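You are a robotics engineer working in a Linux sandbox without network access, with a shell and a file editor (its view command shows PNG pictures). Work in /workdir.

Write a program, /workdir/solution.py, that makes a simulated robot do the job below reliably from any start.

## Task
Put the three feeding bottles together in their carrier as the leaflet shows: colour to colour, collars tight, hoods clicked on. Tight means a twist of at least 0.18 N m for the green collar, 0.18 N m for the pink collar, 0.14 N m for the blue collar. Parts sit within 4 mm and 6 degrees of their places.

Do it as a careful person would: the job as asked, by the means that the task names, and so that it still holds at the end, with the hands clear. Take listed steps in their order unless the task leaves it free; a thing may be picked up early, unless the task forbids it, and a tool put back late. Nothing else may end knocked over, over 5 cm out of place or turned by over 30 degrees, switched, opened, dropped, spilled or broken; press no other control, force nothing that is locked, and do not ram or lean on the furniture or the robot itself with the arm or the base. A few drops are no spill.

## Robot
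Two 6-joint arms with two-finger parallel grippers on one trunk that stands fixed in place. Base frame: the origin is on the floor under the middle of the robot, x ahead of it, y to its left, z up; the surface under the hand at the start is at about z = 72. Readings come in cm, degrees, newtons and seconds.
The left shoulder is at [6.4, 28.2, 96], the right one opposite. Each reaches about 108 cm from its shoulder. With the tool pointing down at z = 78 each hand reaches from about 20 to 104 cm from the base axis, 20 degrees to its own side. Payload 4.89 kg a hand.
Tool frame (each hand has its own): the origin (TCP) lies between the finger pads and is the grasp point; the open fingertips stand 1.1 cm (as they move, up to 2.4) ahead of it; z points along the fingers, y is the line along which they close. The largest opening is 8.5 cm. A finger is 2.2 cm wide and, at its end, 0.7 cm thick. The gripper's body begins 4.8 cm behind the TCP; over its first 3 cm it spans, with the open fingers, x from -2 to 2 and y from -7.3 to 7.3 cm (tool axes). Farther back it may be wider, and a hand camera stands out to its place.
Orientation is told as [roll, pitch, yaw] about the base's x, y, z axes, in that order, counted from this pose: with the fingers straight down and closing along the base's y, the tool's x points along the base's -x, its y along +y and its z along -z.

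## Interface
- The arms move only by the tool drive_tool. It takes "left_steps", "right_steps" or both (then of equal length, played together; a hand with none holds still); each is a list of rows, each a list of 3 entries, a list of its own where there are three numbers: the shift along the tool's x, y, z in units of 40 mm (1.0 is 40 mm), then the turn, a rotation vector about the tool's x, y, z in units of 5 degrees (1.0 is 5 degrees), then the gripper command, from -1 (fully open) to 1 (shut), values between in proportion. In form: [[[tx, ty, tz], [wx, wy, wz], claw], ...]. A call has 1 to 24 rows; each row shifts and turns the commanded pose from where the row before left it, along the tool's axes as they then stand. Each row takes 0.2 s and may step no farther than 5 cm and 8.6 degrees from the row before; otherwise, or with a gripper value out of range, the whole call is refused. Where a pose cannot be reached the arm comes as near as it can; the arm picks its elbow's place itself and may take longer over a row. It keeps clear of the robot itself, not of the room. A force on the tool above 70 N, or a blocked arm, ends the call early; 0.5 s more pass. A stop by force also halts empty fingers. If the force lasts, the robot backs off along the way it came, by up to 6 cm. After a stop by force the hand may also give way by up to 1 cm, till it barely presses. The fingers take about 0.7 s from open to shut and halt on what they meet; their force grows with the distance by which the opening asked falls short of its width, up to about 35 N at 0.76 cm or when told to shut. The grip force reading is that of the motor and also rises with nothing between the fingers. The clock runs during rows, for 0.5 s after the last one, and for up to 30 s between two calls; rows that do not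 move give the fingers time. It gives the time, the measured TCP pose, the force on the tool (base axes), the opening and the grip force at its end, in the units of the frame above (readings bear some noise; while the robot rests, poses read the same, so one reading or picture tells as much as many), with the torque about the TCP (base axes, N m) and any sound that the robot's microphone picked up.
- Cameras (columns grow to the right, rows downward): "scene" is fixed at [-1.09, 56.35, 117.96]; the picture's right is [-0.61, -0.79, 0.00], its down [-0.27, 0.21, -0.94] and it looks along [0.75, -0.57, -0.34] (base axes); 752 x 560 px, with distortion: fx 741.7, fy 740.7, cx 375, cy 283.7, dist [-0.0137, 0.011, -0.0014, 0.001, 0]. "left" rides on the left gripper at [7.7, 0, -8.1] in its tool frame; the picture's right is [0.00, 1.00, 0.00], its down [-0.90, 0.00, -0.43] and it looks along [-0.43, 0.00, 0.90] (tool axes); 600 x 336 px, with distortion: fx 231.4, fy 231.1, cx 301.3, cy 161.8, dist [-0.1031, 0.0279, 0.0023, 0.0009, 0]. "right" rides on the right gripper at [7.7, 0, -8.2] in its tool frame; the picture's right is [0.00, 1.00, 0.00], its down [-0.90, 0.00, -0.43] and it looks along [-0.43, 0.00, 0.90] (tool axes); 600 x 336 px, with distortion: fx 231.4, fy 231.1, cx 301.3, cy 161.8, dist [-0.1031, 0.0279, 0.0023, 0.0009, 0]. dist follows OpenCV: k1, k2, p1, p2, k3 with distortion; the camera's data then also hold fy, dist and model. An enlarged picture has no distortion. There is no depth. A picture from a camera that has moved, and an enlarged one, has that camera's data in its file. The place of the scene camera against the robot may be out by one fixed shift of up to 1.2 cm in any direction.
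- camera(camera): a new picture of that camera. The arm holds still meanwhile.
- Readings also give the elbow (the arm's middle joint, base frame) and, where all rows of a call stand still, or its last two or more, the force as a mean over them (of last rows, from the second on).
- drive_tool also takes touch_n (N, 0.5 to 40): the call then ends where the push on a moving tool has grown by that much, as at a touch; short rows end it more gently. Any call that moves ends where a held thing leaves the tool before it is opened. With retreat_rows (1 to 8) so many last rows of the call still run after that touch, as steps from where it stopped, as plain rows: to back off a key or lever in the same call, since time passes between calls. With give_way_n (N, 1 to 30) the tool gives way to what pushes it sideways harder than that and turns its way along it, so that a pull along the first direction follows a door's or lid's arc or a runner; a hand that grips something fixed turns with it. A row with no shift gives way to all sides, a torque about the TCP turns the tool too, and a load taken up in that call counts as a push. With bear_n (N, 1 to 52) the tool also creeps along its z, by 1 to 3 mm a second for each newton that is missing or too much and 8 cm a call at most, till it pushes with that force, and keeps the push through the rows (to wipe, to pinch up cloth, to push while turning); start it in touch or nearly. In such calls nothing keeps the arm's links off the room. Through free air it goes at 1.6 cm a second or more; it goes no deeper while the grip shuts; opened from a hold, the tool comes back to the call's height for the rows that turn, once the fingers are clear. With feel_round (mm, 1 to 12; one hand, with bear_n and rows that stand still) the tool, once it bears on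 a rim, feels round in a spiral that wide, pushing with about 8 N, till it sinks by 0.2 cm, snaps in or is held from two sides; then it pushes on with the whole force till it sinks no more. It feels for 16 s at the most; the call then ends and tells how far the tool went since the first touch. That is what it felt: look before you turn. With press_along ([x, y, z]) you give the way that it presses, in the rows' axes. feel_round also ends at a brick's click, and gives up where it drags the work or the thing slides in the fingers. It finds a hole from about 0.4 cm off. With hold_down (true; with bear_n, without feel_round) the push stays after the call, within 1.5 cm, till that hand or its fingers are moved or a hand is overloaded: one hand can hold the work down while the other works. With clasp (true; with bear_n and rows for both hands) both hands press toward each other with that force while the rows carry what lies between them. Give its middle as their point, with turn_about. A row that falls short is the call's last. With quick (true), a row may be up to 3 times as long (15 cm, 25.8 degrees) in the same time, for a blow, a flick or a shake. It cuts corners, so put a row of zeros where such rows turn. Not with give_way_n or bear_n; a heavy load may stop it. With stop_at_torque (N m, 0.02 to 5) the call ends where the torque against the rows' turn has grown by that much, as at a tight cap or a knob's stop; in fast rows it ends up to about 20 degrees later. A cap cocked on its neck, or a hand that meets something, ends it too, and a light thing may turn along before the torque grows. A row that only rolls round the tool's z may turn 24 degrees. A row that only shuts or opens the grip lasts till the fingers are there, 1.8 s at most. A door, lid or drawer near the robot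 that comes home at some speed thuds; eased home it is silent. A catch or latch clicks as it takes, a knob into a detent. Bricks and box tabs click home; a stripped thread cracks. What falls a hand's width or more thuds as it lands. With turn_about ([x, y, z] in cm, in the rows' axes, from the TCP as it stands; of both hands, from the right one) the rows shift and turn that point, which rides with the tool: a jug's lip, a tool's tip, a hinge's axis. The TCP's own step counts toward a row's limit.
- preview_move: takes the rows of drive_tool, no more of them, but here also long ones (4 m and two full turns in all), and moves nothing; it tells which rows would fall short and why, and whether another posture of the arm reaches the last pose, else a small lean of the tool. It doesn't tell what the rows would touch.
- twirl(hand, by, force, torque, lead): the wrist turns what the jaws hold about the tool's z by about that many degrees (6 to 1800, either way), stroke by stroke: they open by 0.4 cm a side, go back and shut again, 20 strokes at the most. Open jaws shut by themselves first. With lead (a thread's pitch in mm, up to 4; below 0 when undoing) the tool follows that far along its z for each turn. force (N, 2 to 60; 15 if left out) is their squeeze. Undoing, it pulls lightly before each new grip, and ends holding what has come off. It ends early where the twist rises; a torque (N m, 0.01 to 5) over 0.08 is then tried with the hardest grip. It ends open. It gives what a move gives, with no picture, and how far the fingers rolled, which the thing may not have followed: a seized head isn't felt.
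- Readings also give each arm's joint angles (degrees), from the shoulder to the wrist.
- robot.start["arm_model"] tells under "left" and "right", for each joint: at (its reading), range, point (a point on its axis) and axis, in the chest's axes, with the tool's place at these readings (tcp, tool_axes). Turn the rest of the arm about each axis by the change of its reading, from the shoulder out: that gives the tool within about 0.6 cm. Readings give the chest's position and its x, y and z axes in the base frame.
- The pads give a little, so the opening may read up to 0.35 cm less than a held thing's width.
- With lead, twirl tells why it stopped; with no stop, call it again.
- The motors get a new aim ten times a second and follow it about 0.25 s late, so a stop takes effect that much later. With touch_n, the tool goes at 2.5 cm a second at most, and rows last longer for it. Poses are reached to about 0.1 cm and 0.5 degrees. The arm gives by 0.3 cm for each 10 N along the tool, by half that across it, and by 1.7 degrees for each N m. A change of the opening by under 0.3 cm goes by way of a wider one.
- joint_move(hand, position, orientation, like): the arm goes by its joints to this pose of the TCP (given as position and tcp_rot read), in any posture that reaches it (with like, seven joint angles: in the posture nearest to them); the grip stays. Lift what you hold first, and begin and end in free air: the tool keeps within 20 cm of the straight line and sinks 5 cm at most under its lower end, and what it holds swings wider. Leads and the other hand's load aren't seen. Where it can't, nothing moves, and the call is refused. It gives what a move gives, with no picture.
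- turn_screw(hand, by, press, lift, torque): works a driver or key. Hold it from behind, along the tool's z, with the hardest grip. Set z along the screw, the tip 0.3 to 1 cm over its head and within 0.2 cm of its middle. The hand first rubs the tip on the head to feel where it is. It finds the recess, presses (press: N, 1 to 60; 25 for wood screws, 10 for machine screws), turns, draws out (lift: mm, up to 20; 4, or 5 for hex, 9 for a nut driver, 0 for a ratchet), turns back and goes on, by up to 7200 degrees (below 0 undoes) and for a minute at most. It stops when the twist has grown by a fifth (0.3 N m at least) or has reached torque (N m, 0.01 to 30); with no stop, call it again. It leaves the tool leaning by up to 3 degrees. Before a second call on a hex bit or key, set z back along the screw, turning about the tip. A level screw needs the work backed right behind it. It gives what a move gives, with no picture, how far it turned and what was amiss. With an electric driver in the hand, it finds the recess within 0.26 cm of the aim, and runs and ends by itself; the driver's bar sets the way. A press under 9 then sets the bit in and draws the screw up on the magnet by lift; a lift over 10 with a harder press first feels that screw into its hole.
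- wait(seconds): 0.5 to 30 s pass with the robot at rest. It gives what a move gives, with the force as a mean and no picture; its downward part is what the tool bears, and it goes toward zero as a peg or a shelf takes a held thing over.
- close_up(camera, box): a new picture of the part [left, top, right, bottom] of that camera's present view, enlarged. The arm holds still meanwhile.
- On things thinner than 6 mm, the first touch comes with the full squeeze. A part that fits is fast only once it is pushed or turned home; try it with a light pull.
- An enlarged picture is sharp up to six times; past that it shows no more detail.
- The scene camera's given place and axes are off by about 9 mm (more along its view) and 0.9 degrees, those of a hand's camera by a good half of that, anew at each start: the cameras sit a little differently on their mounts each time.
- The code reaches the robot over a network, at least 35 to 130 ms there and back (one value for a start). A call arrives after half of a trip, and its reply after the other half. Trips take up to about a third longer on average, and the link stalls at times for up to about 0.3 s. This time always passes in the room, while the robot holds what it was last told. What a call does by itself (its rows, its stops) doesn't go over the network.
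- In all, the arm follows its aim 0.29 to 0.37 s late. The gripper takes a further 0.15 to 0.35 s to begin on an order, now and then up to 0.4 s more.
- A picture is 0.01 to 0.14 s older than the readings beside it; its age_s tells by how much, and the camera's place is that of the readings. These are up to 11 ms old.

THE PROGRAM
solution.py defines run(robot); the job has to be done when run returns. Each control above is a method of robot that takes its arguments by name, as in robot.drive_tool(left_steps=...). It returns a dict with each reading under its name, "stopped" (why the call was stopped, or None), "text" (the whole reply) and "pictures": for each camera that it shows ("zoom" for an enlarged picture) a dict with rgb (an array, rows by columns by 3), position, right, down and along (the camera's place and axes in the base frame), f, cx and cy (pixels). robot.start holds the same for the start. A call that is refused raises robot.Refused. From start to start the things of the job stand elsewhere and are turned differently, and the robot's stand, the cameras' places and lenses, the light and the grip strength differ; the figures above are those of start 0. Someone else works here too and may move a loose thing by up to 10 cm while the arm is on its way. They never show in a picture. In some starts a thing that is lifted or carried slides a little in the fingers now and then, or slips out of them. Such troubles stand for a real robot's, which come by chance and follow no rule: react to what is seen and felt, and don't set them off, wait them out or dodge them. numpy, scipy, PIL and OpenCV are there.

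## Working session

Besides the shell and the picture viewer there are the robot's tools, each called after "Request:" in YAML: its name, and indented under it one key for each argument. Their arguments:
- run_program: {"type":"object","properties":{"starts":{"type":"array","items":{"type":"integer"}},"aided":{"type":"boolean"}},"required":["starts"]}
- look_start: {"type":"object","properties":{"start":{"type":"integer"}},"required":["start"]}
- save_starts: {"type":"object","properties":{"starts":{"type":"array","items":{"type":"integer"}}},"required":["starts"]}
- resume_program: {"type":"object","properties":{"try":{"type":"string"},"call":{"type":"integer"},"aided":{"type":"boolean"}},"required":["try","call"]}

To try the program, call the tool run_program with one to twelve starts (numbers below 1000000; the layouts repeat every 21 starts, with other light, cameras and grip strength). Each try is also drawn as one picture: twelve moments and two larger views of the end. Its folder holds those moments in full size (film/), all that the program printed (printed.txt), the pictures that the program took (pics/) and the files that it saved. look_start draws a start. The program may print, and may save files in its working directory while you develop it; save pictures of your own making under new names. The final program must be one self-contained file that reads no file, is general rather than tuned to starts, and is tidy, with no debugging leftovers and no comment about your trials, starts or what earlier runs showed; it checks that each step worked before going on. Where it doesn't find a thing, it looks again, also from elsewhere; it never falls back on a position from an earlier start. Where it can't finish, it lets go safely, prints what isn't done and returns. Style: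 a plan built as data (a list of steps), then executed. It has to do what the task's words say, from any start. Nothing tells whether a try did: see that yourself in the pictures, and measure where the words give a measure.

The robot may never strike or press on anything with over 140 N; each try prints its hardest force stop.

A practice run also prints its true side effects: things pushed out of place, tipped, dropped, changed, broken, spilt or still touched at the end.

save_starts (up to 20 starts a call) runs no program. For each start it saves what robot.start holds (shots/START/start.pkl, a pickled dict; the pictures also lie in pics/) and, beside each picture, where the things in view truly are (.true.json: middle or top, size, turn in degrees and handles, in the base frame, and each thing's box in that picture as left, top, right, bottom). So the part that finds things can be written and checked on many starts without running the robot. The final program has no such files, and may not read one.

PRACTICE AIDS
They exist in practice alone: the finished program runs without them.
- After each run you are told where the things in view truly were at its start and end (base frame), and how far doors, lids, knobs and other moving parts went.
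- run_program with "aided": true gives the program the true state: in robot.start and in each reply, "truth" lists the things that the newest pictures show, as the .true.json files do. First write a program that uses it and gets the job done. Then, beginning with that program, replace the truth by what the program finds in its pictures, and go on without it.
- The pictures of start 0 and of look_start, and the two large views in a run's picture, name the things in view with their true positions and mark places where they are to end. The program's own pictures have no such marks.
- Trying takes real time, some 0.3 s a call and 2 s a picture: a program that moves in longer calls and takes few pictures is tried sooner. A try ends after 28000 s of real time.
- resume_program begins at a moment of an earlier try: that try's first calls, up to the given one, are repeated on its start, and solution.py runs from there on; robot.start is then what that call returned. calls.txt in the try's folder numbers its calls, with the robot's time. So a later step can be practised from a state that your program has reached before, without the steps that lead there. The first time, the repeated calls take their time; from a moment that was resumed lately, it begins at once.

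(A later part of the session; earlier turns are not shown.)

View /workdir/dev/ends_0.png

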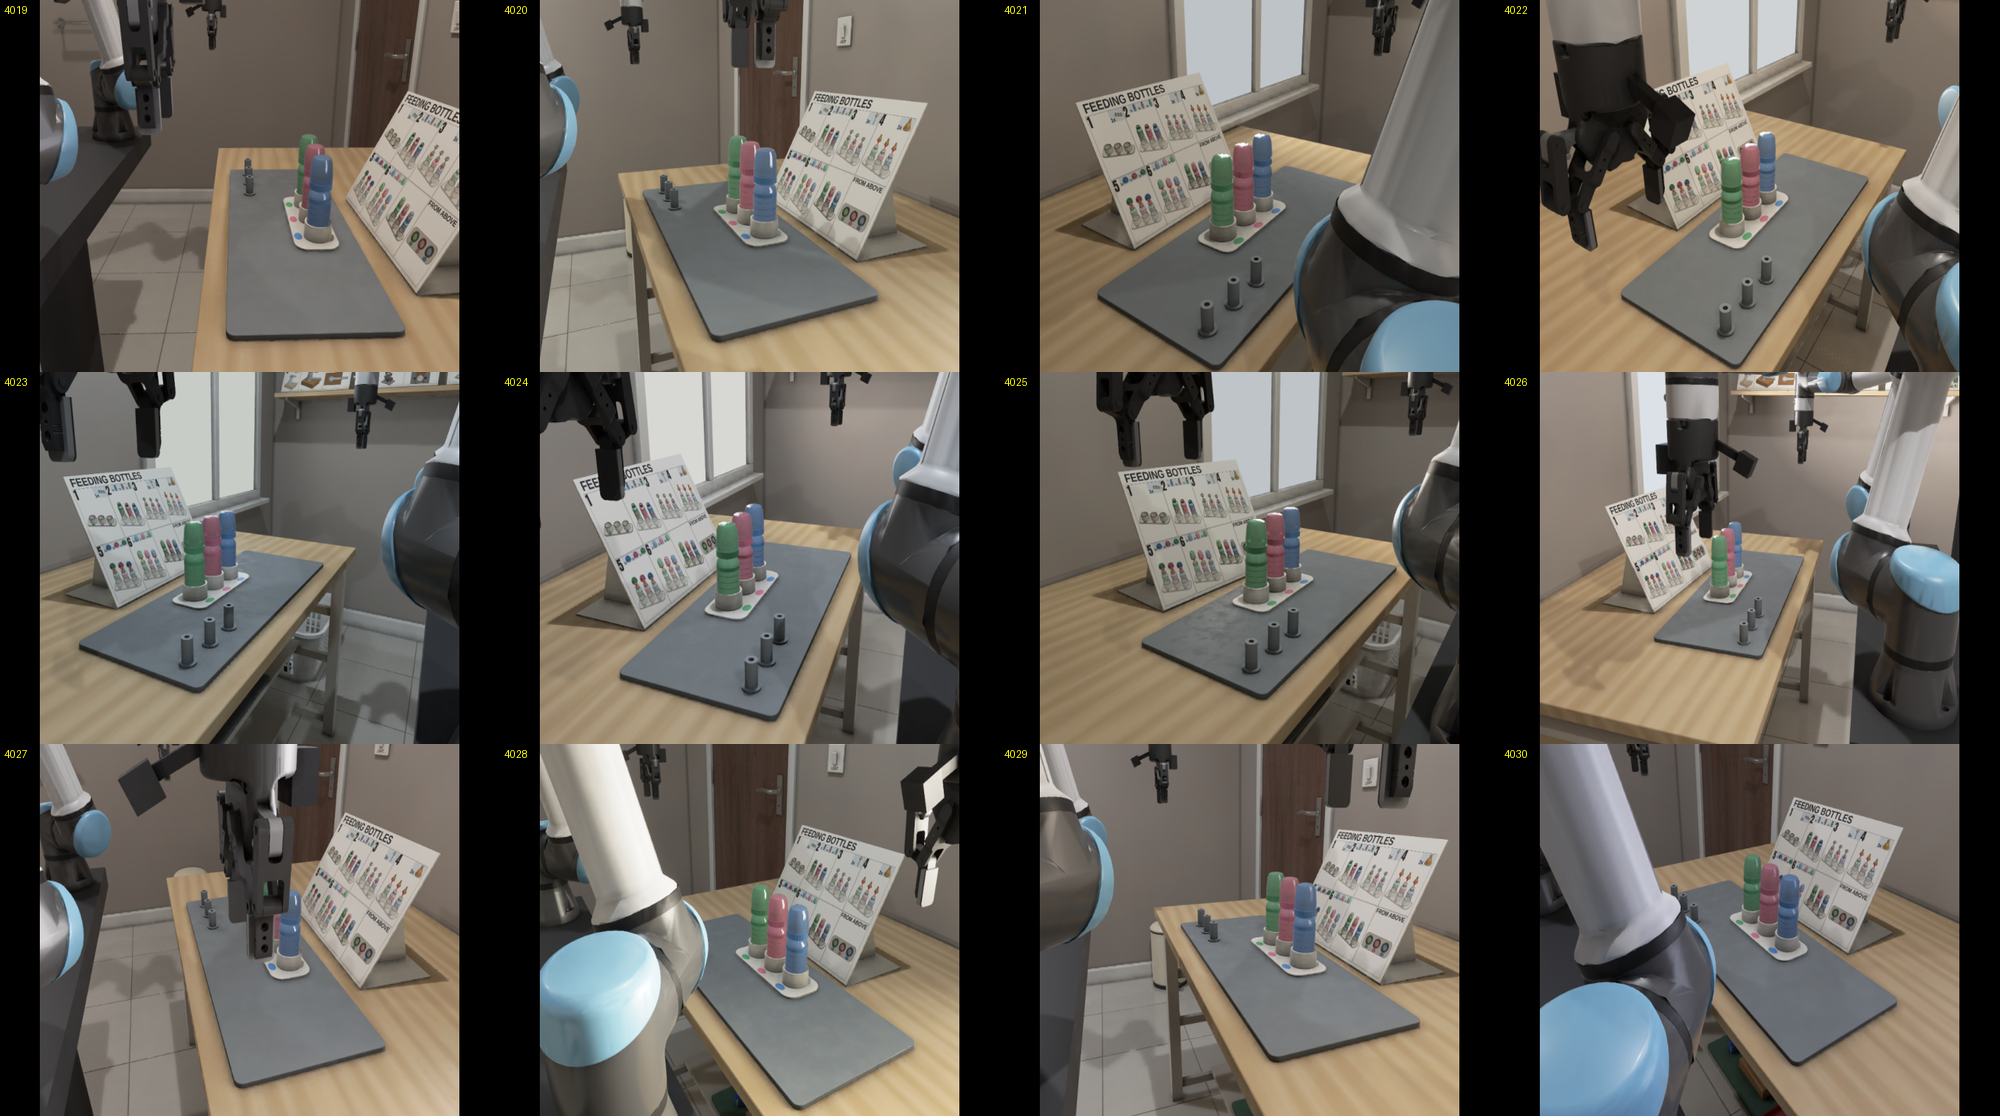

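View /workdir/dev/ends_1.png

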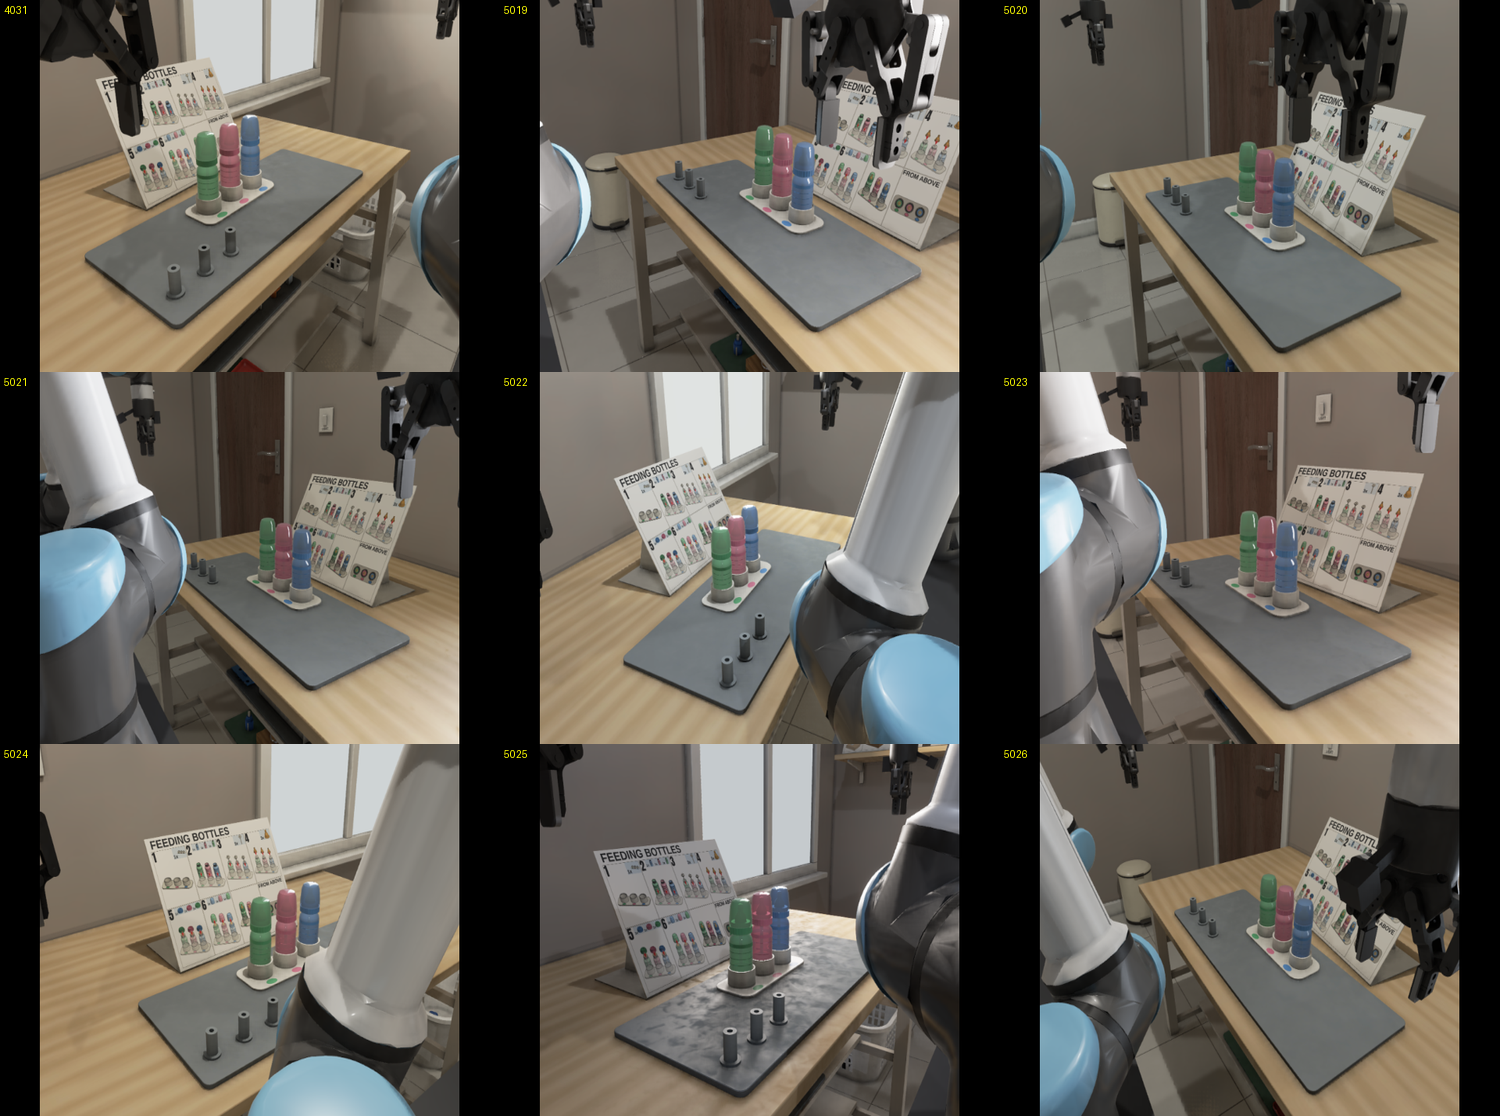

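```bash
cd /workdir; ls runs | awk -F_ '{a[$1]=a[$1]" "substr($2,6)} END{for(k in a)print k":"a[k]}' | sort; for r in runs/026_* runs/027_* runs/035_*; do echo "$r $(tail -n 1 $r/printed.txt | cut -c1-90)"; done
```

```text
002: 0
003: 0
004: 0
005: 0
006: 0
007: 0
008: 0
009: 0
010: 0 1 2 3 4 5 6 7 8 9
011: 0 3
012: 0
013: 1 13 16 2 5 6 7 9
014: 0
015: 0
016: 0
017: 0
018: 1 2 3 4 5 6 7 8
019: 0
020: 10 11 12 14 15 3 8 9
021: 12
022: 0 1
023: 10 12 13 15 17 18 19 6
024: 21 22 23 25 26 28 30 36 37 39
025: 24 27 29 31 32 33 38 49
026: 1010 1017 1021 1022 1023 1026 1027 20
027: 1008 1009 1012 1013 1014 1018 1020 1024
028: 1014
029: 1014
030: 1995 2001
031: 3004 3006 3008 3010 3012 3014 3016
032: 3004
033: 3005 3011
034: 3007 3009 3013 3015 3017 3019 3021 3023
035: 4011 4012 4013 4014 4015 4016 4017 4018
036: 1014 4011 4013 4015 4016 6014 6015 6016
037: 6006 6008 6009 6010 6011 6012 6017 6019
038: 1014 4016 6006 6008 6009 6010 6012 6017
039: 4019 4020 4021 4022 4023 4024
040: 4025 4026 4027 4028 4029 4030
041: 4031 5019 5020 5021 5022 5023 5024 5025 5026
runs/026_start1010 All three bottles are put together.
runs/026_start1017 All three bottles are put together.
runs/026_start1021 All three bottles are put together.
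runs/026_start1022 All three bottles are put together.
runs/026_start1023 All three bottles are put together.
runs/026_start1026 All three bottles are put together.
runs/026_start1027 All three bottles are put together.
runs/026_start20 All three bottles are put together.
runs/027_start1008 All three bottles are put together.
runs/027_start1009 All three bottles are put together.
runs/027_start1012 All three bottles are put together.
runs/027_start1013 All three bottles are put together.
runs/027_start1014 Not done: put the bottle at the pink mark; put the tube at the green mark; put the tube at
runs/027_start1018 All three bottles are put together.
runs/027_start1020 All three bottles are put together.
runs/027_start1024 All three bottles are put together.
runs/035_start4011 All three bottles are put together.
runs/035_start4012 All three bottles are put together.
runs/035_start4013 Not done: put the hood at the blue mark
runs/035_start4014 All three bottles are put together.
runs/035_start4015 Not done: put the tube at the blue mark; put the teat at the green mark; put the teat at t
runs/035_start4016 Not done: put the collar at the pink mark; tighten the collar at the green mark; tighten t
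runs/035_start4017 All three bottles are put together.
runs/035_start4018 All three bottles are put together.
```

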